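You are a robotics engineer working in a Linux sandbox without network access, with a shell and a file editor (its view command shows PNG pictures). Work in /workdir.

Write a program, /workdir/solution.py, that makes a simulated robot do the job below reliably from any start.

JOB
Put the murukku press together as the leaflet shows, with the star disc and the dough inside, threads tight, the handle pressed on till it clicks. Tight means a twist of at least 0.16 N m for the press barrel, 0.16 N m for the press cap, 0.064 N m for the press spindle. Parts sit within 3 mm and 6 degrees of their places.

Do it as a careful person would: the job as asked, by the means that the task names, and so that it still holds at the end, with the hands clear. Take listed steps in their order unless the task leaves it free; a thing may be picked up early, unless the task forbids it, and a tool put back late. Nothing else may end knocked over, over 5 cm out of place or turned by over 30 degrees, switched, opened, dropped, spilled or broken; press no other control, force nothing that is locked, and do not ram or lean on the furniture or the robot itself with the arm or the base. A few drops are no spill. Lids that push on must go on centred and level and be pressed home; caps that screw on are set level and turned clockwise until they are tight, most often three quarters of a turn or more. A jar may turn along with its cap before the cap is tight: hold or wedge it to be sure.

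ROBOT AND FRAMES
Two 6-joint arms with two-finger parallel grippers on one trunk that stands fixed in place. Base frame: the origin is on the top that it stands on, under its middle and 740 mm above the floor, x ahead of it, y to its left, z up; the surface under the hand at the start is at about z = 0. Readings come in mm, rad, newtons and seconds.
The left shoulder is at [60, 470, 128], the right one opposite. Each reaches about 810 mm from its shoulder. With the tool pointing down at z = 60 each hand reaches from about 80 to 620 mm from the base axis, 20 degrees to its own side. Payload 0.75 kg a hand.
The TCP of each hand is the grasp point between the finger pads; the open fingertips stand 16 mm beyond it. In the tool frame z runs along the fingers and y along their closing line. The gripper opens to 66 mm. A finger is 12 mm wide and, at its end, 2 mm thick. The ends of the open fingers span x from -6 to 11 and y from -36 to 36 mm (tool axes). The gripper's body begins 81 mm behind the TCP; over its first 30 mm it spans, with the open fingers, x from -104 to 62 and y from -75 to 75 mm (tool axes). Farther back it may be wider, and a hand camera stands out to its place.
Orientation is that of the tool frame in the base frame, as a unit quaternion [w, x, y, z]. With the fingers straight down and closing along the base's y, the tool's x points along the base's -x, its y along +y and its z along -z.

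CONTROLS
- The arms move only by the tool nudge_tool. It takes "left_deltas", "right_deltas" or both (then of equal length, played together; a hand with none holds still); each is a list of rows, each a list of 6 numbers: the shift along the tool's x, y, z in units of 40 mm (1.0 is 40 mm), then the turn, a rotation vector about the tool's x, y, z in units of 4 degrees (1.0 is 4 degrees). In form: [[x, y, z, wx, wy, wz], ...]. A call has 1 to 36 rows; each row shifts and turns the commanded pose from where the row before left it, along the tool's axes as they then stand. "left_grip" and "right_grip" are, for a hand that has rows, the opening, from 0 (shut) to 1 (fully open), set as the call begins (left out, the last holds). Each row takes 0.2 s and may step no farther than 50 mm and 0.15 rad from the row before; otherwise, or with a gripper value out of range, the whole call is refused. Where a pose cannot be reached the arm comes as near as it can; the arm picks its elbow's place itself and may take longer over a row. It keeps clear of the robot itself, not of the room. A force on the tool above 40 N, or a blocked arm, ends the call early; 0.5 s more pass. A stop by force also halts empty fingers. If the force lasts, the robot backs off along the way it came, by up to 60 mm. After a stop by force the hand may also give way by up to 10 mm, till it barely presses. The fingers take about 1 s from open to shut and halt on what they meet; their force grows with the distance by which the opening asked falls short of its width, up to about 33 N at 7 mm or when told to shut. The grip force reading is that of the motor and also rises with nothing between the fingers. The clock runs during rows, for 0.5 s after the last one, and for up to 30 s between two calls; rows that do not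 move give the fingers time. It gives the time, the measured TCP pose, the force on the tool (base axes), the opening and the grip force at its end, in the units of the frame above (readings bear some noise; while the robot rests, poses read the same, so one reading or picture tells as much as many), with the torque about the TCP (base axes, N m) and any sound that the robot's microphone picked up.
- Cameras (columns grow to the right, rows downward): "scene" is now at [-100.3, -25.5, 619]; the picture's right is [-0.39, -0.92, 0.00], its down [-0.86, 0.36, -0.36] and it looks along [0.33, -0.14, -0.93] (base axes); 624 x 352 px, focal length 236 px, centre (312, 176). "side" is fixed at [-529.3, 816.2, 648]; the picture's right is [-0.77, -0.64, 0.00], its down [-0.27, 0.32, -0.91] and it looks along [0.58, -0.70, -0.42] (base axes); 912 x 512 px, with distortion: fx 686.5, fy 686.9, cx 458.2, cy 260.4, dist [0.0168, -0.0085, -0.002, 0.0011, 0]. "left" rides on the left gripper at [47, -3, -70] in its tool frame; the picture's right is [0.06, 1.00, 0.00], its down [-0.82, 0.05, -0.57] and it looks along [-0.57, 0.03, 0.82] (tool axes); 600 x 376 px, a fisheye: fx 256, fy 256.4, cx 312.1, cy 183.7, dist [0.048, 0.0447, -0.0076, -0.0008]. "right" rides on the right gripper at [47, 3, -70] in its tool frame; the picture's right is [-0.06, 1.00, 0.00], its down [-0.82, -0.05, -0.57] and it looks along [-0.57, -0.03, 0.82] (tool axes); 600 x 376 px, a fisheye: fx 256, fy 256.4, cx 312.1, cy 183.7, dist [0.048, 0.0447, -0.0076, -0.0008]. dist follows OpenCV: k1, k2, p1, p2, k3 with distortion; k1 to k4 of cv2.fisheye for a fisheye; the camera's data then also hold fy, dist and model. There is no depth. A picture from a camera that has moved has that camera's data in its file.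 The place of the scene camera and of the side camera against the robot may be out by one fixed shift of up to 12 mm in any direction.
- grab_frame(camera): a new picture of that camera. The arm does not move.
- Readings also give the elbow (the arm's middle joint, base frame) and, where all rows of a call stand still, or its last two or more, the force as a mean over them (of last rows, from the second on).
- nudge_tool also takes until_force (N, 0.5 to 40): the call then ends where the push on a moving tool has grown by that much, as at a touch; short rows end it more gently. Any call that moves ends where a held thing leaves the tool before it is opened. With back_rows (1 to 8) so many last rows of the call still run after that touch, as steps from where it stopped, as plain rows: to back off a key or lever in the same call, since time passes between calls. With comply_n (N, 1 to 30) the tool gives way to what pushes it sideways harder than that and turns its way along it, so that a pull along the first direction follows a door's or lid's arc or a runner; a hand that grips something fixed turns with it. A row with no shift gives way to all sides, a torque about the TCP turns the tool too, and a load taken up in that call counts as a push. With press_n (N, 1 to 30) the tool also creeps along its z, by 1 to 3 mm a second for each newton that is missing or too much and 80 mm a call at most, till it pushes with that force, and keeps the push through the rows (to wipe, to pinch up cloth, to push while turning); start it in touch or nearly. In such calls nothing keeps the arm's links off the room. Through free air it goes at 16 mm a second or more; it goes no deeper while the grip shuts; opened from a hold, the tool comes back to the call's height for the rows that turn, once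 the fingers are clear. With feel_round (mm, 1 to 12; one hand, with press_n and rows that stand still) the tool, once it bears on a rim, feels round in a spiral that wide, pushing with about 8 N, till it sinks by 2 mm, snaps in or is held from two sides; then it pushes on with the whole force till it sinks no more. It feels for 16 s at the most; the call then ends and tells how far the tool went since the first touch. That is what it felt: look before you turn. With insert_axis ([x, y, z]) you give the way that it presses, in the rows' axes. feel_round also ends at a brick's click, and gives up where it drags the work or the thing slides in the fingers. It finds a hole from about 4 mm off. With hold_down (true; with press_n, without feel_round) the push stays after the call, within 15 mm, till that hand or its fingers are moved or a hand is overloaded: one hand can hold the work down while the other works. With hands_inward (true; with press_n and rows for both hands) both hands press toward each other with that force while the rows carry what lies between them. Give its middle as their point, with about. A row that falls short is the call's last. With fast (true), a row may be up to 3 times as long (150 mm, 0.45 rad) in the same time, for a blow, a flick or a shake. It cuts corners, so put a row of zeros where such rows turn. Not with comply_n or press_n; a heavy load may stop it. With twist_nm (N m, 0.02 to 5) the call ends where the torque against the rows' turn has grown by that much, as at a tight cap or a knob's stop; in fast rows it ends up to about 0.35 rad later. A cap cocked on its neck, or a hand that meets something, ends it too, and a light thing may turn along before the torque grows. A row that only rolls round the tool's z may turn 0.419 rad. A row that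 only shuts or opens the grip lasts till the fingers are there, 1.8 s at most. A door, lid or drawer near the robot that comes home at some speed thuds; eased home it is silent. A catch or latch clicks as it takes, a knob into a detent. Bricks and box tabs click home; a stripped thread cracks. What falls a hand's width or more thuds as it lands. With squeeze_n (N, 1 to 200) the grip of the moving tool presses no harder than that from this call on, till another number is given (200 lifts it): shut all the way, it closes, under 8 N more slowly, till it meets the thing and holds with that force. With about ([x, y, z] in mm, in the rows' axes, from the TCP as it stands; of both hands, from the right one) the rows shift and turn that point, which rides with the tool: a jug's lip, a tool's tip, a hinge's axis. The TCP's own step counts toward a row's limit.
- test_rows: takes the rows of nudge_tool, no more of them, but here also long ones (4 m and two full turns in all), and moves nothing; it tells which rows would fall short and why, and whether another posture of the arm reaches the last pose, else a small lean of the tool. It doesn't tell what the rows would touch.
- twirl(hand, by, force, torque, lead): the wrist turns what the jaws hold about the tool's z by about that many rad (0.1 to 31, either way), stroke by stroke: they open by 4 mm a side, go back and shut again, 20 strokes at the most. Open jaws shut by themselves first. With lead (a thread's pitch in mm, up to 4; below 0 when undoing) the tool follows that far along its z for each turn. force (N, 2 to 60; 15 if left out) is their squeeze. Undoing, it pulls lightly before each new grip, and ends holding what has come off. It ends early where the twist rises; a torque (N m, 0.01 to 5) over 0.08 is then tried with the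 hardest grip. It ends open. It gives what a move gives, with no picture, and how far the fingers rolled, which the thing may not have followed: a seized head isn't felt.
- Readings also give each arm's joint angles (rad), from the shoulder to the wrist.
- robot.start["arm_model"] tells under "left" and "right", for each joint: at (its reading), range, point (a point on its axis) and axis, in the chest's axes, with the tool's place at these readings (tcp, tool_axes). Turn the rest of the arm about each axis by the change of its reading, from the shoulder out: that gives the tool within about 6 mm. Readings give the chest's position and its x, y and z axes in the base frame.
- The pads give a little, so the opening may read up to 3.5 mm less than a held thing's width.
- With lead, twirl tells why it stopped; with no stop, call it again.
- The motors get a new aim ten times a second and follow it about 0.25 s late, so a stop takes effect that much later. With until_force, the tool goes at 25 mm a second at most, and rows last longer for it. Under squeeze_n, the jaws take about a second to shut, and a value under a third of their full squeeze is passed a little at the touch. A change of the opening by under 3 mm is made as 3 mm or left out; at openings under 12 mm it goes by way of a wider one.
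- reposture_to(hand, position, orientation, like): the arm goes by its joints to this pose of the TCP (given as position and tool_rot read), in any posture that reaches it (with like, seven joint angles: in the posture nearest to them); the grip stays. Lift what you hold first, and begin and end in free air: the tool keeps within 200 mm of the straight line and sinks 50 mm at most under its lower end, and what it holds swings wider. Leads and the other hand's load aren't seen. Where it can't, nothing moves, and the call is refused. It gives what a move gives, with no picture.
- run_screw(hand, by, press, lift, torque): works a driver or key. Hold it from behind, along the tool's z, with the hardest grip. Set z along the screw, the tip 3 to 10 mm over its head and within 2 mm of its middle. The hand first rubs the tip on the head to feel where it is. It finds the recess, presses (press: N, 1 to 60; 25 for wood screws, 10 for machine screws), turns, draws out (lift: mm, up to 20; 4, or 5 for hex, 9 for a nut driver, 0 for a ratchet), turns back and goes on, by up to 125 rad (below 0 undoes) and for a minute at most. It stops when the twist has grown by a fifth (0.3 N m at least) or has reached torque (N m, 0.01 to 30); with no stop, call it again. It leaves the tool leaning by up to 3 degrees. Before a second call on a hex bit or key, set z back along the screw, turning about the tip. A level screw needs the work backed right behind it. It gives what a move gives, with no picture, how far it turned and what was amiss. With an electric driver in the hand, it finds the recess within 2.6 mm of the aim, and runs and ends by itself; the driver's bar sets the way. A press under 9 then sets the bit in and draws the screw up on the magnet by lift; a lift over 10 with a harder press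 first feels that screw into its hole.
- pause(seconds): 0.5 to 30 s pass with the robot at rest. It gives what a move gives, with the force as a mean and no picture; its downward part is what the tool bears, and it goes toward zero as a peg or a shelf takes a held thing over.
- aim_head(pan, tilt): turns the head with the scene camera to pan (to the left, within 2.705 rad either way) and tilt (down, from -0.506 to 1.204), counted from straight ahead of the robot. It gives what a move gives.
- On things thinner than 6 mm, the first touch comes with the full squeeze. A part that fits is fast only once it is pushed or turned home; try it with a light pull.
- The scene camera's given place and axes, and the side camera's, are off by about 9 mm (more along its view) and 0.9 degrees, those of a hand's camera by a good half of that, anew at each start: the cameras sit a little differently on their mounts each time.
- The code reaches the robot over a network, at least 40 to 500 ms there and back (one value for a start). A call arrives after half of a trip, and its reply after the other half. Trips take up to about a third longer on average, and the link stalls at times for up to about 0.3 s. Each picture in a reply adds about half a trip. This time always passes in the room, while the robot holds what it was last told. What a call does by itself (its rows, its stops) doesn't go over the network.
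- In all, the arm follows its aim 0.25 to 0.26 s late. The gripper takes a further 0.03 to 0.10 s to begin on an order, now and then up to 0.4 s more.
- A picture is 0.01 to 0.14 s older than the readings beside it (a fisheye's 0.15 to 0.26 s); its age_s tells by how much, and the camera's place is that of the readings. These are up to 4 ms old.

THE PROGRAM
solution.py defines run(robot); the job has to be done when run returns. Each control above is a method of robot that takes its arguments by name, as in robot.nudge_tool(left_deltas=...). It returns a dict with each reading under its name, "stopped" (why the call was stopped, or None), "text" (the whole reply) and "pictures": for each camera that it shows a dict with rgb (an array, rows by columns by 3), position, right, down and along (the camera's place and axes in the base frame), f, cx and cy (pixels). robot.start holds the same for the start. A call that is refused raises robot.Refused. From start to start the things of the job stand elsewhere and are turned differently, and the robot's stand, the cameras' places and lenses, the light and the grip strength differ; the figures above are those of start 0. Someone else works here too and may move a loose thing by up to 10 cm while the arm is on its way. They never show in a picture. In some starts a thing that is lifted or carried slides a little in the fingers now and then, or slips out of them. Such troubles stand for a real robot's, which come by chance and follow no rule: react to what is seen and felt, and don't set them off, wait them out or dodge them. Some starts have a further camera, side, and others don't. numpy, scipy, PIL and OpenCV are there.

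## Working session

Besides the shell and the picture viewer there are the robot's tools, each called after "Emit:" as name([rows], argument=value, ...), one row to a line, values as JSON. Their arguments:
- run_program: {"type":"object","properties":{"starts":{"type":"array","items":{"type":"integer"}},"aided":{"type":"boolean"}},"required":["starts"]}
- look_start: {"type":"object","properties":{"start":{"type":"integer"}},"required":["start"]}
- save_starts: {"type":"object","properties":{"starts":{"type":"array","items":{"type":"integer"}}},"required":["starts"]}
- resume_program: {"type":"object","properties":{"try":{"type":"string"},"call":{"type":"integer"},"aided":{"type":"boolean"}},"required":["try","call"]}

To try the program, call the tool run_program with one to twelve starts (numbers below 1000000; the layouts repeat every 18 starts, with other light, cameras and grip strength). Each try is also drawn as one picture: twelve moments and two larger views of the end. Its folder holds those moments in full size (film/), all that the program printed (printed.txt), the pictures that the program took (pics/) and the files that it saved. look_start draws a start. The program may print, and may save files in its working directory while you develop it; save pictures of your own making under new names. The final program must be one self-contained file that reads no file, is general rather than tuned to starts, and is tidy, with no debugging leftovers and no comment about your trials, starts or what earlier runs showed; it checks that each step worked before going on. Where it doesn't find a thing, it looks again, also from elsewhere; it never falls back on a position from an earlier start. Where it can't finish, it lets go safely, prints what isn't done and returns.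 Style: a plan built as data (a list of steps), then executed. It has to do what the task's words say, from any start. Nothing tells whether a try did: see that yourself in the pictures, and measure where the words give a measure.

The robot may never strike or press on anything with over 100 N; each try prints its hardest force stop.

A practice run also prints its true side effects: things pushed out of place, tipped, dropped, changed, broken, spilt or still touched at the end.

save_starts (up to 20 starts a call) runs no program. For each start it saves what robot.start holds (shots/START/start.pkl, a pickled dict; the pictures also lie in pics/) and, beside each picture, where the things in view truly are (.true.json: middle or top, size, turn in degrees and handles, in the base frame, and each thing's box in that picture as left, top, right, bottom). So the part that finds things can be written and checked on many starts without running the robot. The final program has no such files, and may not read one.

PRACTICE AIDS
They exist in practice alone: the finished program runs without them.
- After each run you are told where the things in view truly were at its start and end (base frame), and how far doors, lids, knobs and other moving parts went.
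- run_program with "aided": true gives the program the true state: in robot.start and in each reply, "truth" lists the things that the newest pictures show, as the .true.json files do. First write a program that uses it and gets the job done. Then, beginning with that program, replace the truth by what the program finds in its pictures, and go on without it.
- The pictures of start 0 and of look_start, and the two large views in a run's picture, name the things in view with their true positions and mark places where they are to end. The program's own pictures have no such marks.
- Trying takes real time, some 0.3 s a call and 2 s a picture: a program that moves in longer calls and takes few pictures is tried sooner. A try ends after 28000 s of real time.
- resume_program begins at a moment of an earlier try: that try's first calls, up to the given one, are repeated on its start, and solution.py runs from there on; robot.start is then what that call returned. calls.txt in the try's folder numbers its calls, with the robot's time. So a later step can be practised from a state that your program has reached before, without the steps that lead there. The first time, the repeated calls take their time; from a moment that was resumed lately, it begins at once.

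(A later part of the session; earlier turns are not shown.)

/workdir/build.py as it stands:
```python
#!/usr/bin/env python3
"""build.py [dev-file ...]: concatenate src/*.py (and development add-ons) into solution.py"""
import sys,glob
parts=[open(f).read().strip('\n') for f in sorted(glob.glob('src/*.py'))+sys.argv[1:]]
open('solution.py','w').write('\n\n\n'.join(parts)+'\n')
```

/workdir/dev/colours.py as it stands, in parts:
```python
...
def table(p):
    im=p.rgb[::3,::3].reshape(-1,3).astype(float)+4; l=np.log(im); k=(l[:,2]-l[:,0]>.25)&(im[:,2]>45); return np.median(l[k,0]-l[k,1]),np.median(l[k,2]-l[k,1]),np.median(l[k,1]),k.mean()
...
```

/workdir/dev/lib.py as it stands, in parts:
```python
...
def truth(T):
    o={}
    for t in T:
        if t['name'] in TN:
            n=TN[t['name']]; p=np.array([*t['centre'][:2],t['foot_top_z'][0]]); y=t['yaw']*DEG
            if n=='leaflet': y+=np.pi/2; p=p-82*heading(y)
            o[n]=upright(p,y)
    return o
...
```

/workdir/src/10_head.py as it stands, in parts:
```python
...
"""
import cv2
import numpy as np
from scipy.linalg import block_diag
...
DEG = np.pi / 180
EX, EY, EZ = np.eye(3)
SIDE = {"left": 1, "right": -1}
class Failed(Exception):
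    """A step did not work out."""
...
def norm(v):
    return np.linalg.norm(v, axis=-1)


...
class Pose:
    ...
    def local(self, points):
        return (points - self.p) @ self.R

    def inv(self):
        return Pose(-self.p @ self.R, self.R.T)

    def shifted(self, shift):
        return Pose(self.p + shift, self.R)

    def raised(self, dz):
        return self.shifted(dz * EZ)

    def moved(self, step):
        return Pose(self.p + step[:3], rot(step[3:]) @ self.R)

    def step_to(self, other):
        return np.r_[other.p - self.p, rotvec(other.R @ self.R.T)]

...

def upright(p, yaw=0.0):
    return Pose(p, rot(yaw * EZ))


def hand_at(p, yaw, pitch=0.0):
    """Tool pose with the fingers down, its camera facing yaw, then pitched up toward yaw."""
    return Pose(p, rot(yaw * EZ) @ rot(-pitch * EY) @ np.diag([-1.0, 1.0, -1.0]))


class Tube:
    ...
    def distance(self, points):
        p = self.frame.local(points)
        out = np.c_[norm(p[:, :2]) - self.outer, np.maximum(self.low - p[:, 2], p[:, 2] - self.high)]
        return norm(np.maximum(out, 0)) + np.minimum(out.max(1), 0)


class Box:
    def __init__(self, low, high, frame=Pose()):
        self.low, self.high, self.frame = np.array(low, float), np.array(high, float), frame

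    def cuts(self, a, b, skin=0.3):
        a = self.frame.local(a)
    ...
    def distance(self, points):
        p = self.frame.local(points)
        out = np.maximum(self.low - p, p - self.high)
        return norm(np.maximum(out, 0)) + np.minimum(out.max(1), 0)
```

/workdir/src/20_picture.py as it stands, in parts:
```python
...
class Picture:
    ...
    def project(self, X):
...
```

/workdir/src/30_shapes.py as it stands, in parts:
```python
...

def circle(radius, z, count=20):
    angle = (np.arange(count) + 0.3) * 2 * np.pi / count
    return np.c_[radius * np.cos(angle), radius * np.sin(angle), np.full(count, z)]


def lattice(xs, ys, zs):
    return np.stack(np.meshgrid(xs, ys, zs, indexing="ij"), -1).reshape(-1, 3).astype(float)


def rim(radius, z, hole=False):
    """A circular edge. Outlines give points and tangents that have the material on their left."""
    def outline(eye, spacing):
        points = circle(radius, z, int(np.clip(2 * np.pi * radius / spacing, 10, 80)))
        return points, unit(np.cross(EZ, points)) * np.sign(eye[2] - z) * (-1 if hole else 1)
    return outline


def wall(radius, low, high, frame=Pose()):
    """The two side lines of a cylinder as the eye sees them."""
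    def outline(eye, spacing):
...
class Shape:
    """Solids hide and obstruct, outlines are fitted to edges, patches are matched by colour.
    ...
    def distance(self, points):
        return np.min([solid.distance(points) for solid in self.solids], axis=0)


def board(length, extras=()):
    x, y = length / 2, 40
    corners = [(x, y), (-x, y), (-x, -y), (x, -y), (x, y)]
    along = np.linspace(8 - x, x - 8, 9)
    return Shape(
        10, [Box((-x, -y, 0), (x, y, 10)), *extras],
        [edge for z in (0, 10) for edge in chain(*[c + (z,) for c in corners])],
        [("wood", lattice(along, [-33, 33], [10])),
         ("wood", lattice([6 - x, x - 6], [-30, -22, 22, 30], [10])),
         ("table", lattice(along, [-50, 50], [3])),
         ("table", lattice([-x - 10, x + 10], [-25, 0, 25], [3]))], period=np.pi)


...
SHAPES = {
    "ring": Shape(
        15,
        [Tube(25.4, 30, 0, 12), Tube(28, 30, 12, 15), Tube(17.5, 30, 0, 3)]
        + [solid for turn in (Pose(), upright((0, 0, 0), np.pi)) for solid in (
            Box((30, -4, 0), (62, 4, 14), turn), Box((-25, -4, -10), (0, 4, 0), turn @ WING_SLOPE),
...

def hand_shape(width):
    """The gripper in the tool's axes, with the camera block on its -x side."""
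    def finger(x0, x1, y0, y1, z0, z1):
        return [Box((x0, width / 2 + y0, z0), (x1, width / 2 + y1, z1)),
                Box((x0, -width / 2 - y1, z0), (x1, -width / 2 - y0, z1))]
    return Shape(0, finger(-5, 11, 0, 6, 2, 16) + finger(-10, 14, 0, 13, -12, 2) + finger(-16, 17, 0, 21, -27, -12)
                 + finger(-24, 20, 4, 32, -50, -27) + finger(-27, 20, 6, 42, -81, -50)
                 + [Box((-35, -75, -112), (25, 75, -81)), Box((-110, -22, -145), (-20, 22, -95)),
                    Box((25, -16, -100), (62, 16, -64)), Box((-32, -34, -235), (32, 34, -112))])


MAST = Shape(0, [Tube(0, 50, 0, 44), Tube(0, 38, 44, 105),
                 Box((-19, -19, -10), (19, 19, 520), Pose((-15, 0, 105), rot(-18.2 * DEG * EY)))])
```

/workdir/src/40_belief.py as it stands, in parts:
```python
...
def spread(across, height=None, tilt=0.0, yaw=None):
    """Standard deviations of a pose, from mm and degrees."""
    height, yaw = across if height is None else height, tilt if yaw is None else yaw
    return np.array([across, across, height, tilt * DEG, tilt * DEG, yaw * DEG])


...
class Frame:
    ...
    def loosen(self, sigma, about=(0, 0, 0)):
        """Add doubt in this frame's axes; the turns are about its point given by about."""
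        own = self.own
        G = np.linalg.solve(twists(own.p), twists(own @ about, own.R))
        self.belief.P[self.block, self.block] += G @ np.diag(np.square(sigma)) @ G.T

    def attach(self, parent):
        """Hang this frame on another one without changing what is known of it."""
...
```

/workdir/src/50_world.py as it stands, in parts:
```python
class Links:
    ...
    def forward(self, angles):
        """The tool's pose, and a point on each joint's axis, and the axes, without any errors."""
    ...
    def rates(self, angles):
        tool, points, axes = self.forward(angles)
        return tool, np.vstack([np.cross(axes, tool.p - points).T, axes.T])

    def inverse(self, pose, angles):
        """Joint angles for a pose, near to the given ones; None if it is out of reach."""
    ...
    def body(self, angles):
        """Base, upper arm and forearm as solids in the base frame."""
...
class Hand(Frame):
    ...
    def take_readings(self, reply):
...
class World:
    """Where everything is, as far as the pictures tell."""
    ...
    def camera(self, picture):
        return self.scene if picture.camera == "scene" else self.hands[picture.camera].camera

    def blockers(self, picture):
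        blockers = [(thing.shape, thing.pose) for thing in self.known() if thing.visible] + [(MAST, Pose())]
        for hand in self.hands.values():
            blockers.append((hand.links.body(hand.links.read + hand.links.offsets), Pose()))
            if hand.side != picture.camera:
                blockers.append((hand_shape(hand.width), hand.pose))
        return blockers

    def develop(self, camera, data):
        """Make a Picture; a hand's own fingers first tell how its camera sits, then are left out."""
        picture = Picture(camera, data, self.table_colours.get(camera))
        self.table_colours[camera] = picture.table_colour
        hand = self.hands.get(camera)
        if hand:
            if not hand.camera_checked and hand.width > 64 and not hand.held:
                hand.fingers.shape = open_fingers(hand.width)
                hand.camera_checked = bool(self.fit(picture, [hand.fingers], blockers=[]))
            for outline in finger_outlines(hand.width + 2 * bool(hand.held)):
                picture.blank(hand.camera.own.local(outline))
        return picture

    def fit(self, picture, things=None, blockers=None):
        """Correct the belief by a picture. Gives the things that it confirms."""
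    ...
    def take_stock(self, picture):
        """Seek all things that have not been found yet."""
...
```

```bash
cd /workdir && python3 - <<'E'
s=open('src/10_head.py').read()
s=s.replace('import cv2\n','import functools\nimport itertools\n\nimport cv2\n')
s=s.replace('''def upright(p''','''def lattice(xs, ys, zs):
    return np.stack(np.meshgrid(xs, ys, zs, indexing="ij"), -1).reshape(-1, 3).astype(float)


def circle(radius, z, count=20):
    angle = (np.arange(count) + 0.3) * 2 * np.pi / count
    return np.c_[radius * np.cos(angle), radius * np.sin(angle), np.full(count, z)]


def spaced(low, high, pitch):
    return np.linspace(low, high, int(np.ceil((high - low) / pitch)) + 1)


def upright(p''')
s=s.replace('''        return norm(np.maximum(out, 0)) + np.minimum(out.max(1), 0)


class Box''','''        return norm(np.maximum(out, 0)) + np.minimum(out.max(1), 0)

    def surface(self):
        count = max(6, int(self.outer / 2))
        return self.frame @ np.vstack([circle(self.outer, z, count) for z in spaced(self.low, self.high, 16)])


class Box''')
s=s.rstrip('\n')+'''

    def surface(self):
        points = lattice(*[spaced(low, high, 18) for low, high in zip(self.low, self.high)])
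        return self.frame @ points[((points == self.low) | (points == self.high)).any(1)]
'''
open('src/10_head.py','w').write(s)
s=open('src/30_shapes.py').read()
a=s.index('def circle'); b=s.index('def rim')
s=s[:a]+s[b:]
s=s.replace('''        return np.min([solid.distance(points) for solid in self.solids], axis=0)
''','''        return np.min([solid.distance(points) for solid in self.solids], axis=0)

    @functools.cached_property
    def surface(self):
        return np.vstack([solid.surface() for solid in self.solids])

    @functools.cached_property
    def bounds(self):
        return self.surface.min(0) - 4, self.surface.max(0) + 4

    def gap(self, points, far=40):
        """Least distance of the points from the shape, up to far."""
        near = points[((points > self.bounds[0] - far) & (points < self.bounds[1] + far)).all(1)]
        return self.distance(near).min(initial=far) if len(near) else far
''')
s=s.replace('def hand_shape(width):','@functools.lru_cache(maxsize=None)\ndef hand_shape(width):')
open('src/30_shapes.py','w').write(s)
s=open('src/50_world.py').read()
s=s.replace("hand_shape(hand.width)","hand_shape(round(hand.width))")
s=s.replace('''    def develop(self''','''    def obstacles(self, hand, but=()):
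        """What a hand has to keep clear of."""
        other = self.hands["left" if hand.side == "right" else "right"]
        things = [thing for thing in self.known() if thing is not hand.held and thing.name not in but]
        return [(thing.shape, thing.pose) for thing in things] + [
            (MAST, Pose()), (hand_shape(round(other.width)), other.pose),
            (other.links.body(other.links.read + other.links.offsets), Pose()),
            (Shape(0, hand.links.body(hand.links.read).solids[:2]), Pose())]

    def develop(self''')
open('src/50_world.py','w').write(s)
E
cat > src/60_arm.py <<'E'
# ---------------------------------------------------------------------------------------------
# Motion
# ---------------------------------------------------------------------------------------------

def row(a, b):
    """The nudge_tool row from one commanded pose to the next."""
    step = a.step_to(b)
    return [float(v) for v in np.r_[step[:3] @ a.R / 40, step[3:] @ a.R / (4 * DEG)]]


def eased(length, pace):
    """Shares of a way, row by row, that begin and end gently."""
    count = int(np.ceil(length / pace * np.pi / 2)) + 1
    return (1 - np.cos(np.pi * np.arange(1, count + 1) / count)) / 2


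STILL = [0.0] * 6


class Arm:
    """Moves one hand to true poses.

    A joint rests off its command by gravity and friction. That lag is learnt for either direction
    of turning and added to the command; what remains is corrected from the readings.
    """

    FRICTION = np.array([5.5, 8.5, 9.5, 1.8, 2.2, 6]) / 1000
    SAG = np.array([-1, 8, 12, 0, -2, -1]) / 1000

    def __init__(self, robot, world, side):
        self.robot, self.world, self.side = robot, world, side
        self.hand = world.hands[side]
        self.links = self.hand.links
        self.lag = np.array([self.SAG - self.FRICTION, self.SAG + self.FRICTION])
        self.command, self.in_step, self.reply = None, False, None

    def call(self, control, **arguments):
        self.reply = getattr(self.robot, control)(**arguments)
        for hand in self.world.hands.values():
            hand.take_readings(self.reply)
        return self.reply

    def nudge(self, rows, grip=None, **options):
        """Play rows; tells why they were stopped, if so."""
        if grip is not None:
            options[self.side + "_grip"] = float(np.clip(grip / 66, 0, 1))
        for first in range(0, len(rows), 36):
            stopped = self.call("nudge_tool", **{self.side + "_deltas": rows[first:first + 36]}, **options)["stopped"]
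            if stopped:
                self.lose_step()
                return stopped
        return None

    def lose_step(self):
        """The robot has changed the command by itself; it lies about where the arm rests."""
        self.command, self.in_step = self.links.read - self.lag.mean(0), False

    def get_in_step(self):
        if not self.in_step:
            self.lag = self.SAG + np.clip(self.lag.mean(0) - self.SAG, -0.02, 0.02) + np.outer([-1, 1], self.FRICTION)
            self.lose_step()
            pose = self.links.forward(self.command)[0]
            x, y, z, w = map(float, Rotation.from_matrix(pose.R).as_quat())
            self.call("reposture_to", hand=self.side, position=pose.p.tolist(), orientation=[w, x, y, z],
                      like=np.insert(self.command, 2, 0).tolist())
            self.in_step = True

    def angles_for(self, pose, near=None):
        """The joint readings at which the tool truly has this pose, or None."""
        links = self.links
        near = links.read if near is None else near
        angles = links.inverse((pose @ self.hand.own.inv()).shifted(-links.shift), near + links.offsets)
        if angles is None:
            return None
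        angles = angles - links.offsets
        inside = (angles > links.limits[:, 0] + 0.05) & (angles < links.limits[:, 1] - 0.05)
        return angles if inside.all() and angles[2] > 0.28 else None

    def posture_for(self, pose):
        """As angles_for, but starting afresh from the plain elbow-up posture."""
        dx, dy = (pose.p - 200 * pose.R[:, 2] - self.links.points[0])[:2]
        waist = np.arctan2(dy, dx) * self.links.axes[0, 2]
        guess = np.array([waist, 0.1, 1.5, 0, 1.5, 0])
        guess[5] = (self.links.forward(guess)[0].step_to(pose)[3:] @ self.links.forward(guess)[2][5])
        return self.angles_for(pose, guess)

    def pose_at(self, angles):
        return self.links.forward(angles + self.links.offsets)[0].shifted(self.links.shift) @ self.hand.own

    def drive(self, path, free=True, **options):
        """Go through a list of joint readings. Unless free, something may hold the tool back."""
        links, rows = self.links, []
        start = turned_at = links.read
        way, lag, pose = np.zeros(6), links.read - self.command, links.forward(self.command)[0]
        for angles in path:
            turning = abs(angles - turned_at) > 0.0008
            way[turning] = np.sign(angles - turned_at)[turning]
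            turned_at = np.where(turning, angles, turned_at)
            lag = np.where(way > 0, self.lag[0], np.where(way < 0, self.lag[1], lag))
            self.command, before = angles - lag, pose
            pose = links.forward(self.command)[0]
            rows.append(row(before, pose))
        stopped = self.nudge(rows + [STILL], **options)
        if free and not stopped:
            lag = links.read - self.command
            far = abs(links.read - start) > 0.03
            for sign, own, other in ((1, *self.lag), (-1, *self.lag[::-1])):
                stuck = (way == sign) & (sign * (links.read - start) < 0.0008) & ~far
                own[way == sign] = (lag - sign * stuck * 0.3 * self.FRICTION)[way == sign]
                other[(way == sign) & far] = (lag + 2 * sign * self.FRICTION)[(way == sign) & far]
            if (abs(lag - self.SAG) > 0.07).any():
                self.in_step = False
        return stopped

    def slide(self, goal, pace=12, free=True, **options):
        """Go straight to a pose."""
        start = self.hand.pose
        step, path = start.step_to(goal), [self.links.read]
        for share in eased(max(norm(step[:3]), norm(step[3:]) * pace / 0.11), pace):
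            path.append(self.angles_for(start.moved(step * share), path[-1]))
            if path[-1] is None:
                raise Failed(f"the {self.side} arm cannot reach {goal.p.round()}")
        return self.drive(path[1:], free, **options)

    def settle(self, goal, within=0.5, tip=None):
        """Bring the tool, or a point that rides with it, to a pose closely."""
        for attempt in range(5):
            pose = self.hand.pose
            step = pose.step_to(goal)
            lever = np.zeros(3) if tip is None else pose.R @ tip
            miss = step[:3] + np.cross(step[3:], lever)
            if norm(miss * (1, 1, 0.5)) < within and norm(step[3:] * (1, 1, 0.3)) < 0.7 * DEG:
                break
            if norm(miss) > 5 or norm(step[3:]) > 3 * DEG:
                self.slide(goal)
                continue
            # The large joints stick, so the wrist takes over what is too fine for them.
            J = self.links.rates(self.links.read + self.links.offsets)[1]
            J[:3] += np.cross(J[3:].T, lever).T
            weights = np.array([1, 1, 0.5, 40, 40, 20])
            J, wanted = J * weights[:, None], np.r_[miss, step[3:]] * weights
            turn = np.linalg.solve(J.T @ J + np.eye(6), J.T @ wanted)
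            used = abs(turn) > np.array([1.5, 2, 2, 0, 0, 6]) * (1 + attempt / 2) / 1000
            turn[:] = 0
            turn[used] = np.linalg.solve(J[:, used].T @ J[:, used] + np.eye(used.sum()), J[:, used].T @ wanted)
            self.drive([self.links.read + turn * share for share in (0.6, 1)])

    def reach(self, goal, within=0.5, pace=12, tip=None):
        self.slide(goal, pace)
        self.settle(goal, within, tip)

    def grip(self, width, squeeze=200):
        self.nudge([STILL], grip=width, squeeze_n=squeeze)
        self.nudge([STILL] * 2)
        return self.hand.width

    def clearance(self, angles, obstacles, width=None):
        """Least distance of hand, forearm and load from the obstacles and the table."""
        hand, pose = self.hand, self.pose_at(angles)
        points = pose @ hand_shape(round(hand.width if width is None else width)).surface
        joints = self.links.forward(angles + self.links.offsets)[1] + self.links.shift
        forearm = np.linspace(joints[2], joints[4], 10)[:, None] + 35 * np.vstack([np.eye(3), -np.eye(3)])
        points = np.vstack([points, *forearm])
        if hand.held:
            points = np.vstack([points, pose @ hand.held.own @ hand.held.shape.surface])
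        return min([points[:, 2].min()] + [shape.gap(at.local(points)) for shape, at in obstacles])

    def _between(self, a, b):
        """Joint readings row by row from a to b."""
        poses = [self.links.forward(a + (b - a) * share)[0] for share in np.linspace(0, 1, 5)]
        steps = np.array([p.step_to(q) for p, q in zip(poses, poses[1:])])
        length = 4 * max(norm(steps[:, :3]).max() / 32, norm(steps[:, 3:]).max() / 0.125)
        return [a + (b - a) * share for share in eased(length, 1)]

    def travel(self, goal, but=(), margin=15):
        """Go to joint readings by the lowest route that keeps clear of everything."""
        self.get_in_step()
        obstacles, start = self.world.obstacles(self.hand, but), self.links.read

        def over(angles, rise):
            return angles if rise == 0 else self.angles_for(self.pose_at(angles).raised(rise), angles)

        nodes = {(end, rise): over(angles, rise) for end, angles in (("start", start), ("goal", goal))
                 for rise in (0, 25, 55, 90, 130, 180)}
        for x, y, z in itertools.product((130, 220), (130, 270), (170, 260)):
            via = self.posture_for(hand_at((x, SIDE[self.side] * y, z), -SIDE[self.side] * np.pi / 2))
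            nodes["via", x, y, z] = None if via is None else np.r_[via[:5], (start[5] + goal[5]) / 2]
        places = {key: self.pose_at(angles).p for key, angles in nodes.items() if angles is not None}
        ups, downs, vias = ([key for key in places if key[0] == kind] for kind in ("start", "goal", "via"))
        routes = [list(dict.fromkeys([("start", 0), up, *via, down, ("goal", 0)]))
                  for up in ups for down in downs for via in [()] + [(v,) for v in vias]]
        routes.sort(key=lambda route: sum(norm(places[a] - places[b]) + 30 for a, b in zip(route, route[1:])))
        ends = {key: self.clearance(nodes[key], obstacles) for key in (("start", 0), ("goal", 0))}

        @functools.lru_cache(maxsize=None)
        def lack(a, b):
            """How much a leg comes nearer than it should; close to a tight end less is asked."""
            worst = 0.0
            for angles in self._between(nodes[a], nodes[b])[::-1]:
                place = self.pose_at(angles).p
                asked = min([margin] + [gap - 2 + 0.2 * norm(place - places[key]) for key, gap in ends.items()])
                worst = max(worst, asked - self.clearance(angles, obstacles))
                if worst > 0.6 * margin:
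                    break
            return worst

        for allowed in (0, 0.3 * margin, 0.6 * margin):
            for route in routes:
                legs = list(zip(route, route[1:]))
                if all(lack(a, b) <= allowed for a, b in legs):
                    return self.drive([angles for a, b in legs for angles in self._between(nodes[a], nodes[b])])
        raise Failed(f"no clear way for the {self.side} hand to {places['goal', 0].round()}")
E
cat > dev/hook.py <<'E'
import io as _io, os as _os, pickle as _pk, time as _time
_TN={'press foot ring':'ring','star disc':'disc','roll of dough':'dough','press piston':'piston','press barrel':'barrel','press cap':'cap','press spindle':'spindle','press handle':'handle','steel saucer':'saucer','spindle holder':'spindle holder','disc holder':'disc holder'}
np.set_printoptions(precision=1,suppress=True,linewidth=200)
class _P(_pk.Pickler):
    def persistent_id(s,o):
        if isinstance(o,type) and globals().get(o.__name__) is o: return ('c',o.__name__)
        if isinstance(o,Shape): return ('s',next((k for k,v in SHAPES.items() if v is o),None))
        if isinstance(o,Sight): return ('s',None)
        if isinstance(o,Recorder): return ('r',0)
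class _U(_pk.Unpickler):
    def persistent_load(s,i): return globals()[i[1]] if i[0]=='c' else SHAPES.get(i[1]) if i[0]=='s' else s.robot
def dump(o,f):
    with open(f,'wb') as h: _P(h).dump(o)
def load(f,robot=None):
    u=_U(open(f,'rb')); u.robot=robot; return u.load()
class Recorder:
    def __init__(s,robot): s.real=robot; s.start=robot.start; s.Refused=robot.Refused; s.n=0; s.truth={}; s.log=open('calls.log','w'); s.note(robot.start); s.calls=[]
    def note(s,r):
        T=r.get('truth') or []
        for t in (T['things'] if isinstance(T,dict) else T):
            if t['name'] in _TN: s.truth[_TN[t['name']]]=(s.n,t)
    def __getattr__(s,name):
        def f(**k):
            try: r=getattr(s.real,name)(**k)
            except s.Refused as e: print('REFUSED',name,e); s.log.write(f'REFUSED {name} {e}\n'); raise
            s.n+=1; s.note(r); a={kk:(len(v) if 'deltas' in kk else np.round(v,2).tolist() if isinstance(v,(list,float)) else v) for kk,v in k.items()}
            h=k.get('hand') or ('left' if 'left_deltas' in k else 'right')
            keep={kk:v for kk,v in r.items() if kk not in('pictures','text','truth')}; s.calls.append((s.n,name,k,keep))
            known=('time_s','chest','head pan','left_','right_','left joints','right joints')
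            extra=' | '.join(l for l in r['text'].split('\n') if l and not l.startswith(known)) if name!='grab_frame' else ''
            s.log.write(f"{s.n} {name} {a} t={r.get('time_s')} "+' '.join(f"{kk}={r.get(h+'_'+kk)}" for kk in ('position','force','torque','width','gripper_force') if h+'_'+kk in r)+f" {extra}\n"); s.log.flush()
            if r.get('stopped') or (extra and name!='test_rows'): print(f'   [{s.n} {name}]',r.get('stopped') or '',extra[:400])
            return r
        return f
REC=None
_fit=World.fit
def _logged_fit(self,picture,things=None,blockers=None):
    if REC is None or blockers is not None: return _fit(self,picture,things,blockers)
    _os.makedirs('looks',exist_ok=True); name=f'looks/{REC.n:03d}_{picture.camera}'
    maps,picture.maps=picture.maps,{}
    t,c=picture.tones,picture.colour; picture.tones=picture.colour=None
    dump((self,picture,things),name+'.pkl'); picture.maps,picture.tones,picture.colour=maps,t,c
    cam=self.camera(picture); before=cam.pose; found=_fit(self,picture,things,blockers); d=before.step_to(cam.pose)
    im=cv2.resize((255*(picture.rgb[...,::-1]/255.)**.8).astype(np.uint8),None,fx=2,fy=2,interpolation=cv2.INTER_CUBIC)
    for s in self.sights:
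        for u in picture.project((cam.pose.inv()@s.thing.pose)@s.X): cv2.circle(im,tuple(int(v) for v in np.round(u*2+.5)),1,(0,255,0),-1)
    cv2.imwrite(name+'.jpg',im)
    o=[]
    for s in self.sights:
        n,t=REC.truth.get(s.thing.name,(-1,None)); e=''
        if n==REC.n and 'holder' not in s.thing.name and s.thing.name!='saucer': e=str(s.thing.pose@(t['size'][2]/2*EZ)-t['centre']).replace(' ',',').replace(',,',',')
        o.append(f"{s.thing.name[:4]}{'H' if 'holder' in s.thing.name else ''}:{s.fitting:.2f}{e}")
    REC.log.write(f"   LOOK {name} d={d[:3]}{d[3:]/DEG} {' '.join(o)} MISS {[t.name for t in self.expected if t not in found]}\n"); REC.log.flush()
    return found
World.fit=_logged_fit
def say(*a):
    print(f'@{REC.n}',*a); REC.log.write('>>> '+' '.join(map(str,a))+'\n'); REC.log.flush()
def true(name):
    n,t=REC.truth.get(name,(-1,None)); return t and f"{name}@{n}{t['centre']} yaw{t['yaw']} tilt{t['tilt']} z{t['foot_top_z']}"
def checkpoint(job,label):
    dump(job,f'state_{REC.n}.pkl'); say('CHECKPOINT',label,_os.getcwd())
E
cat > src/70_job.py <<'E'
# ---------------------------------------------------------------------------------------------
# Skills
# ---------------------------------------------------------------------------------------------

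class Job:
    def __init__(self, robot):
        self.robot, self.world = robot, World(robot.start)
        self.arms = {side: Arm(robot, self.world, side) for side in SIDE}

    def picture(self, camera):
        return self.world.develop(camera, self.robot.grab_frame(camera=camera)["pictures"][camera])

    def look(self, camera):
        """Take a picture into the belief; gives the names of the things that it confirms."""
        return [thing.name for thing in self.world.fit(self.picture(camera))]

    def best_posture(self, arm, poses, but=(), rises=(0, 40), width=None, costs=None):
        """Of some tool poses the one with the most room round it and the least way to it."""
        obstacles, rated = self.world.obstacles(arm.hand, but), []
        for pose, cost in zip(poses, costs or itertools.repeat(0)):
            postures = [arm.posture_for(pose.raised(rise)) for rise in rises]
            if all(angles is not None for angles in postures):
                room = min(arm.clearance(angles, obstacles, width) for angles in postures)
                roll = postures[0][5]
                rated.append((min(room, 25) - cost - 2 * abs(roll) - abs(roll - arm.links.read[5]), room, pose))
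        if not rated or max(rating[1] for rating in rated) < 1:
            raise Failed(f"no room for the {arm.side} hand")
        return max(rated, key=lambda rating: rating[0])[2]

    def park(self, arm):
        sign = SIDE[arm.side]
        poses = [hand_at((x, sign * y, 230), -sign * yaw * DEG) for x, y in ((150, 270), (200, 330)) for yaw in (70, 100)]
        arm.travel(arm.posture_for(self.best_posture(arm, poses, rises=[0])))
E
cat > dev/e1.py <<'E'
YAWS=np.arange(-180,180,15)*DEG
def pick(job,arm,name,gz,width,squeeze,opening=66,hover=45):
    W=job.world; t=W[name]; hand=arm.hand
    but=(name,'disc holder','spindle holder','saucer')
    g=job.best_posture(arm,[hand_at(t.pose@(gz*EZ),y) for y in YAWS],but=but,width=opening,rises=(0,hover))
    goal=lambda: Pose(t.pose@(gz*EZ),g.R)
    if abs(hand.width-opening)>3: arm.grip(opening)
    arm.travel(arm.posture_for(goal().raised(hover)))
    t.loosen(spread(4,0,0,0)); say(name,'hover',job.look(arm.side))
    arm.reach(goal().raised(20),1); t.loosen(spread(1,0,0,0)); job.look(arm.side)
    arm.reach(goal(),0.5,pace=8); t.loosen(spread(1,0,0,0)); job.look(arm.side)
    arm.settle(goal(),0.5)
    say('before grip: thing in hand',(hand.pose.inv()@t.pose).p,true(name))
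    w=arm.grip(0,squeeze); say('width',w,arm.reply[arm.side+'_gripper_force'])
    t.attach(hand); hand.held=t; t.as_found=False; t.loosen(spread(1,0.5,0.7,0))
    arm.slide(hand.pose.raised(15),8)
    f=job.look(arm.side); say('held',name in f,t.own.p,'tilt',t.pose.tilt/DEG,true(name))
def over(job,arm,t,base,z,yaw):
    return upright(base.pose.p*(1,1,0)+z*EZ,yaw)@t.own.inv()
def bring(job,arm,t,base,z,hover,but):
    """t's base over base's axis at height z"""
    poses=[over(job,arm,t,base,z,y) for y in YAWS]
    g=job.best_posture(arm,poses,but=but,rises=(0,hover)); yaw=(g@t.own).yaw
    goal=lambda dz=0: over(job,arm,t,base,z+dz,yaw)
    arm.travel(arm.posture_for(goal(hover)))
    t.loosen(spread(1,1,1.5,0),about=-t.own.p@t.own.R); base.loosen(spread(2,0,0,2)); say('over',job.look(arm.side),t.own.p)
    arm.reach(goal(6),0.7,tip=t.own.p); job.look(arm.side)
    arm.reach(goal(),0.4,pace=5,tip=t.own.p); job.look(arm.side); arm.settle(goal(),0.4,tip=t.own.p)
    say('placed',(base.pose.inv()@t.pose).p,'tilt',t.pose.tilt/DEG,true(t.name),true(base.name))
    return goal
def run(robot):
    global REC
    REC=robot=Recorder(robot)
    try:
        job=Job(robot); W=job.world; L,R=job.arms['left'],job.arms['right']
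        pic=W.develop('scene',robot.start['pictures']['scene']); W.take_stock(pic); W.fit(pic)
        for a in (L,R):
            job.park(a); job.look(a.side)
        job.look('scene')
        for a in (R,L):
            s=SIDE[a.side]
            for p,y in (((170,s*130,190),-s*120),((110,s*200,200),-s*170)):
                a.travel(a.posture_for(job.best_posture(a,[hand_at(p,(y+d)*DEG) for d in (0,20,-20)],rises=[0]))); job.look(a.side)
            if a is R: job.park(a)
        checkpoint(job,'surveyed')
        disc,ring,barrel=W['disc'],W['ring'],W['barrel']
        pick(job,L,'disc',13.5,49,15)
        goal=bring(job,L,disc,ring,18,25,('ring',))
        L.grip(58); L.hand.held=None; disc.put(Pose((0,0,3)),spread(1,0.5,1,0),ring)
        L.slide(L.hand.pose.raised(30)); say(job.look('left'),(ring.pose.inv()@disc.pose).p,true('disc'))
        checkpoint(job,'disc in')
        pick(job,L,'barrel',97,49,200)
        goal=bring(job,L,barrel,ring,18,20,('ring','disc'))
        checkpoint(job,'barrel over')
        for dz in (-4,-8,-11,-14,-17):
            L.slide(goal(dz),4,free=False); job.look('left'); say(dz,barrel.pose.p,L.reply['left_force'],true('barrel'))
        checkpoint(job,'barrel set')
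    finally:
        _pk.dump(REC.calls,open('calls.pkl','wb'))
E
./build.py dev/hook.py dev/e1.py && python3 -c "import solution"
```

```text
(no output)
```

Emit:
run_program(starts=[0,1], aided=true)

```text
start 0: the program ran to its end; ended at 153 s after 110 calls; force stops 0; side effects: none; picture: runs/004_start0/film.png
truly, at the start (base frame, mm): press foot ring middle [119.0, -76.0, 12.0], turned -119.0 degrees; star disc middle [66.0, 207.0, 28.0], turned -91.0 degrees; roll of dough middle [239.0, 274.0, 40.0], turned -86.0 degrees; press piston middle [68.0, -217.0, 16.0], turned -105.0 degrees; press barrel middle [179.0, 141.0, 53.0], turned -104.0 degrees; press cap middle [6.0, -296.0, 13.0], turned -81.0 degrees; press spindle middle [261.0, -247.0, 63.0], turned -103.0 degrees; press handle middle [235.0, -359.0, 28.0], turned -103.0 degrees; murukku press leaflet middle [423.0, 54.0, 133.0], turned -90.0 degrees; steel saucer middle [239.0, 274.0, 6.0], turned -86.0 degrees; spindle holder middle [244.0, -320.0, 19.0], turned -103.0 degrees; fine-hole disc middle [68.0, 290.0, 28.0], turned -91.0 degrees; ribbon disc middle [65.0, 124.0, 28.0], turned -91.0 degrees; disc holder middle [66.0, 207.0, 13.0], turned -91.0 degrees
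truly, at the end (base frame, mm): press foot ring middle [114.0, -74.0, 12.0], turned -119.0 degrees; star disc middle [115.0, -75.0, 6.0], turned -91.0 degrees; roll of dough middle [239.0, 274.0, 40.0], turned -86.0 degrees; press piston middle [68.0, -217.0, 16.0], turned -105.0 degrees; press barrel middle [180.0, 120.0, 53.0], turned -110.0 degrees; press cap middle [6.0, -296.0, 13.0], turned -81.0 degrees; press spindle middle [261.0, -247.0, 63.0], turned -103.0 degrees; press handle middle [235.0, -359.0, 28.0], turned -103.0 degrees; ribbon disc middle [65.0, 124.0, 28.0], turned -91.0 degrees; spindle holder middle [244.0, -320.0, 19.0], turned -103.0 degrees; disc holder middle [66.0, 207.0, 13.0], turned -91.0 degrees; murukku press leaflet middle [423.0, 54.0, 133.0], turned -90.0 degrees; fine-hole disc middle [68.0, 290.0, 28.0], turned -91.0 degrees; steel saucer middle [239.0, 274.0, 6.0], turned -86.0 degrees
@16 CHECKPOINT surveyed /workdir/runs/004_start0
@18 disc hover ['disc', 'ring', 'disc holder', 'piston', 'spindle holder', 'saucer', 'cap']
@33 before grip: thing in hand [-0.2  0.2 14.1] disc@33[66.0, 207.0, 28.0] yaw-91.0 tilt0 z[26.0, 29.0]
@35 width 48.2 13.1
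@37 held True [-1.   0.1 14.8] tilt 0.3490485109511919 disc@37[65.0, 207.0, 44.0] yaw-91.0 tilt0 z[42.0, 45.0]
@39 over ['disc', 'piston', 'ring', 'spindle holder', 'handle'] [-0.5 -0.1 14.3]
@54 placed [ 1.2  0.6 17.5] tilt 0.6017583453275218 disc@54[119.0, -75.0, 19.0] yaw-91.0 tilt1 z[17.0, 21.0] ring@54[117.0, -75.0, 12.0] yaw-119.0 tilt0 z[0.0, 24.0]
@58 ['disc', 'piston', 'handle', 'cap', 'spindle holder'] [-0.7  2.5  3. ] disc@58[115.0, -75.0, 6.0] yaw-91.0 tilt0 z[4.0, 7.0]
@58 CHECKPOINT disc in /workdir/runs/004_start0
@62 barrel hover ['barrel', 'spindle holder', 'spindle', 'handle', 'disc holder']
@77 before grip: thing in hand [ 0.7  0.9 98.1] barrel@77[179.0, 141.0, 53.0] yaw-104.0 tilt0 z[0.0, 105.0]
@79 width 49.0 33.5
@81 held True [ 0.2  0.4 97.3] tilt 0.38121839251590905 barrel@81[179.0, 142.0, 67.0] yaw-104.0 tilt1 z[14.0, 120.0]
   [82 nudge_tool] stopped in row 7 (left hand): the held thing left the tool; the commanded pose is now the measured one stopped in row 7 (left hand): the held thing left the tool; the commanded pose is now the measured one
@83 over ['spindle', 'spindle holder'] [ 0.2  0.4 97.3]
@100 placed [ 1.7  0.1 20.2] tilt 0.3549068048453121 barrel@100[180.0, 120.0, 53.0] yaw-110.0 tilt0 z[0.0, 105.0] ring@100[114.0, -74.0, 12.0] yaw-119.0 tilt0 z[0.0, 24.0]
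@100 CHECKPOINT barrel over /workdir/runs/004_start0
@102 -4 [117.4 -71.8  14.2] [0.9, -7.8, 0.4] barrel@102[180.0, 120.0, 53.0] yaw-110.0 tilt0 z[0.0, 105.0]
@104 -8 [117.  -74.9  10.1] [-0.6, 7.1, -1.2] barrel@104[180.0, 120.0, 53.0] yaw-110.0 tilt0 z[0.0, 105.0]
@106 -11 [118.9 -72.9   7.2] [0.4, -7.1, 0.5] barrel@106[180.0, 120.0, 53.0] yaw-110.0 tilt0 z[0.0, 105.0]
@108 -14 [117.8 -71.9  -0.1] [0.7, -0.3, 1.9] barrel@108[180.0, 120.0, 53.0] yaw-110.0 tilt0 z[0.0, 105.0]
@110 -17 [117.  -72.7  -0.9] [0.4, -6.5, -0.3] barrel@110[180.0, 120.0, 53.0] yaw-110.0 tilt0 z[0.0, 105.0]
@110 CHECKPOINT barrel set /workdir/runs/004_start0

start 1: the program ran to its end; ended at 150 s after 114 calls; force stops 0; side effects: mp barrel is still touched; picture: runs/004_start1/film.png
truly, at the start (base frame, mm): press foot ring middle [113.0, -11.0, 12.0], turned -106.0 degrees; star disc middle [30.0, 237.0, 28.0], turned -95.0 degrees; roll of dough middle [325.0, 175.0, 40.0], turned -81.0 degrees; press piston middle [40.0, -187.0, 16.0], turned -79.0 degrees; press barrel middle [223.0, 17.0, 53.0], turned -96.0 degrees; press cap middle [67.0, -269.0, 13.0], turned -88.0 degrees; press spindle middle [159.0, -195.0, 63.0], turned -78.0 degrees; press handle middle [183.0, -308.0, 28.0], turned -78.0 degrees; murukku press leaflet middle [416.0, -160.0, 133.0], turned -96.0 degrees; steel saucer middle [325.0, 175.0, 6.0], turned -81.0 degrees; spindle holder middle [175.0, -268.0, 19.0], turned -78.0 degrees; ribbon disc middle [23.0, 154.0, 28.0], turned -95.0 degrees; disc holder middle [30.0, 237.0, 13.0], turned -95.0 degrees; fine-hole disc middle [37.0, 319.0, 28.0], turned -95.0 degrees
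truly, at the end (base frame, mm): press foot ring middle [114.0, -13.0, 12.0], turned -105.0 degrees; star disc middle [114.0, -13.0, 6.0], turned -15.0 degrees; roll of dough middle [325.0, 175.0, 40.0], turned -81.0 degrees; press piston middle [40.0, -187.0, 16.0], turned -79.0 degrees; press barrel middle [114.0, -13.0, 64.0], turned -110.0 degrees; press cap middle [67.0, -269.0, 13.0], turned -88.0 degrees; press spindle middle [159.0, -195.0, 63.0], turned -78.0 degrees; press handle middle [183.0, -308.0, 28.0], turned -78.0 degrees; ribbon disc middle [23.0, 154.0, 28.0], turned -95.0 degrees; spindle holder middle [175.0, -268.0, 19.0], turned -78.0 degrees; disc holder middle [30.0, 237.0, 13.0], turned -95.0 degrees; steel saucer middle [325.0, 175.0, 6.0], turned -81.0 degrees; murukku press leaflet middle [416.0, -160.0, 133.0], turned -96.0 degrees; fine-hole disc middle [37.0, 319.0, 28.0], turned -95.0 degrees
@16 CHECKPOINT surveyed /workdir/runs/004_start1
@18 disc hover ['disc', 'disc holder', 'cap', 'ring', 'spindle holder', 'piston']
@30 before grip: thing in hand [ 0.2 -0.4 12.9] disc@30[30.0, 237.0, 28.0] yaw-95.0 tilt0 z[26.0, 29.0]
@32 width 47.3 13.1
@34 held True [ 0.3 -0.1 13. ] tilt 0.3514824618957683 disc@34[30.0, 237.0, 42.0] yaw-95.0 tilt0 z[40.0, 44.0]
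@36 over ['disc', 'ring'] [-0.5  0.  13.1]
@53 placed [ 0.4 -0.4 18.9] tilt 0.10789788269569206 disc@53[113.0, -11.0, 21.0] yaw-17.0 tilt1 z[20.0, 23.0] ring@53[113.0, -11.0, 12.0] yaw-106.0 tilt0 z[0.0, 24.0]
@57 ['disc', 'ring', 'piston'] [-0.   0.2  2.9] disc@57[113.0, -12.0, 6.0] yaw-15.0 tilt0 z[4.0, 7.0]
@57 CHECKPOINT disc in /workdir/runs/004_start1
@61 barrel hover ['barrel', 'ring', 'disc', 'saucer', 'dough']
@80 before grip: thing in hand [ 1.4 -1.3 97. ] barrel@80[223.0, 17.0, 53.0] yaw-96.0 tilt0 z[0.0, 105.0]
@82 width 48.6 32.6
@84 held True [ 2.  -1.1 97.2] tilt 0.3753306488912997 barrel@84[223.0, 20.0, 65.0] yaw-96.0 tilt0 z[12.0, 118.0]
@86 over ['barrel', 'spindle', 'spindle holder', 'ring', 'cap'] [ 2.4 -1.6 97. ]
@104 placed [ 0.4 -0.2 16.8] tilt 0.317158610250034 barrel@104[114.0, -12.0, 70.0] yaw-110.0 tilt0 z[17.0, 122.0] ring@104[113.0, -11.0, 12.0] yaw-106.0 tilt0 z[0.0, 24.0]
@104 CHECKPOINT barrel over /workdir/runs/004_start1
@106 -4 [118.6  -9.9  15.3] [-0.1, -4.9, -1.8] barrel@106[115.0, -12.0, 68.0] yaw-110.0 tilt0 z[16.0, 121.0]
@108 -8 [116.9 -10.   11.1] [0.2, 2.9, 2.5] barrel@108[114.0, -12.0, 64.0] yaw-110.0 tilt0 z[11.0, 117.0]
@110 -11 [116.8 -10.1  10.7] [-0.2, 5.2, 6.3] barrel@110[114.0, -13.0, 64.0] yaw-110.0 tilt0 z[11.0, 116.0]
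@112 -14 [116.8 -10.7  10.6] [0.4, 3.3, 12.5] barrel@112[114.0, -13.0, 64.0] yaw-110.0 tilt0 z[11.0, 116.0]
@114 -17 [117.  -11.2  10.5] [-0.1, 3.4, 13.7] barrel@114[114.0, -13.0, 64.0] yaw-110.0 tilt0 z[11.0, 116.0]
@114 CHECKPOINT barrel set /workdir/runs/004_start1
```

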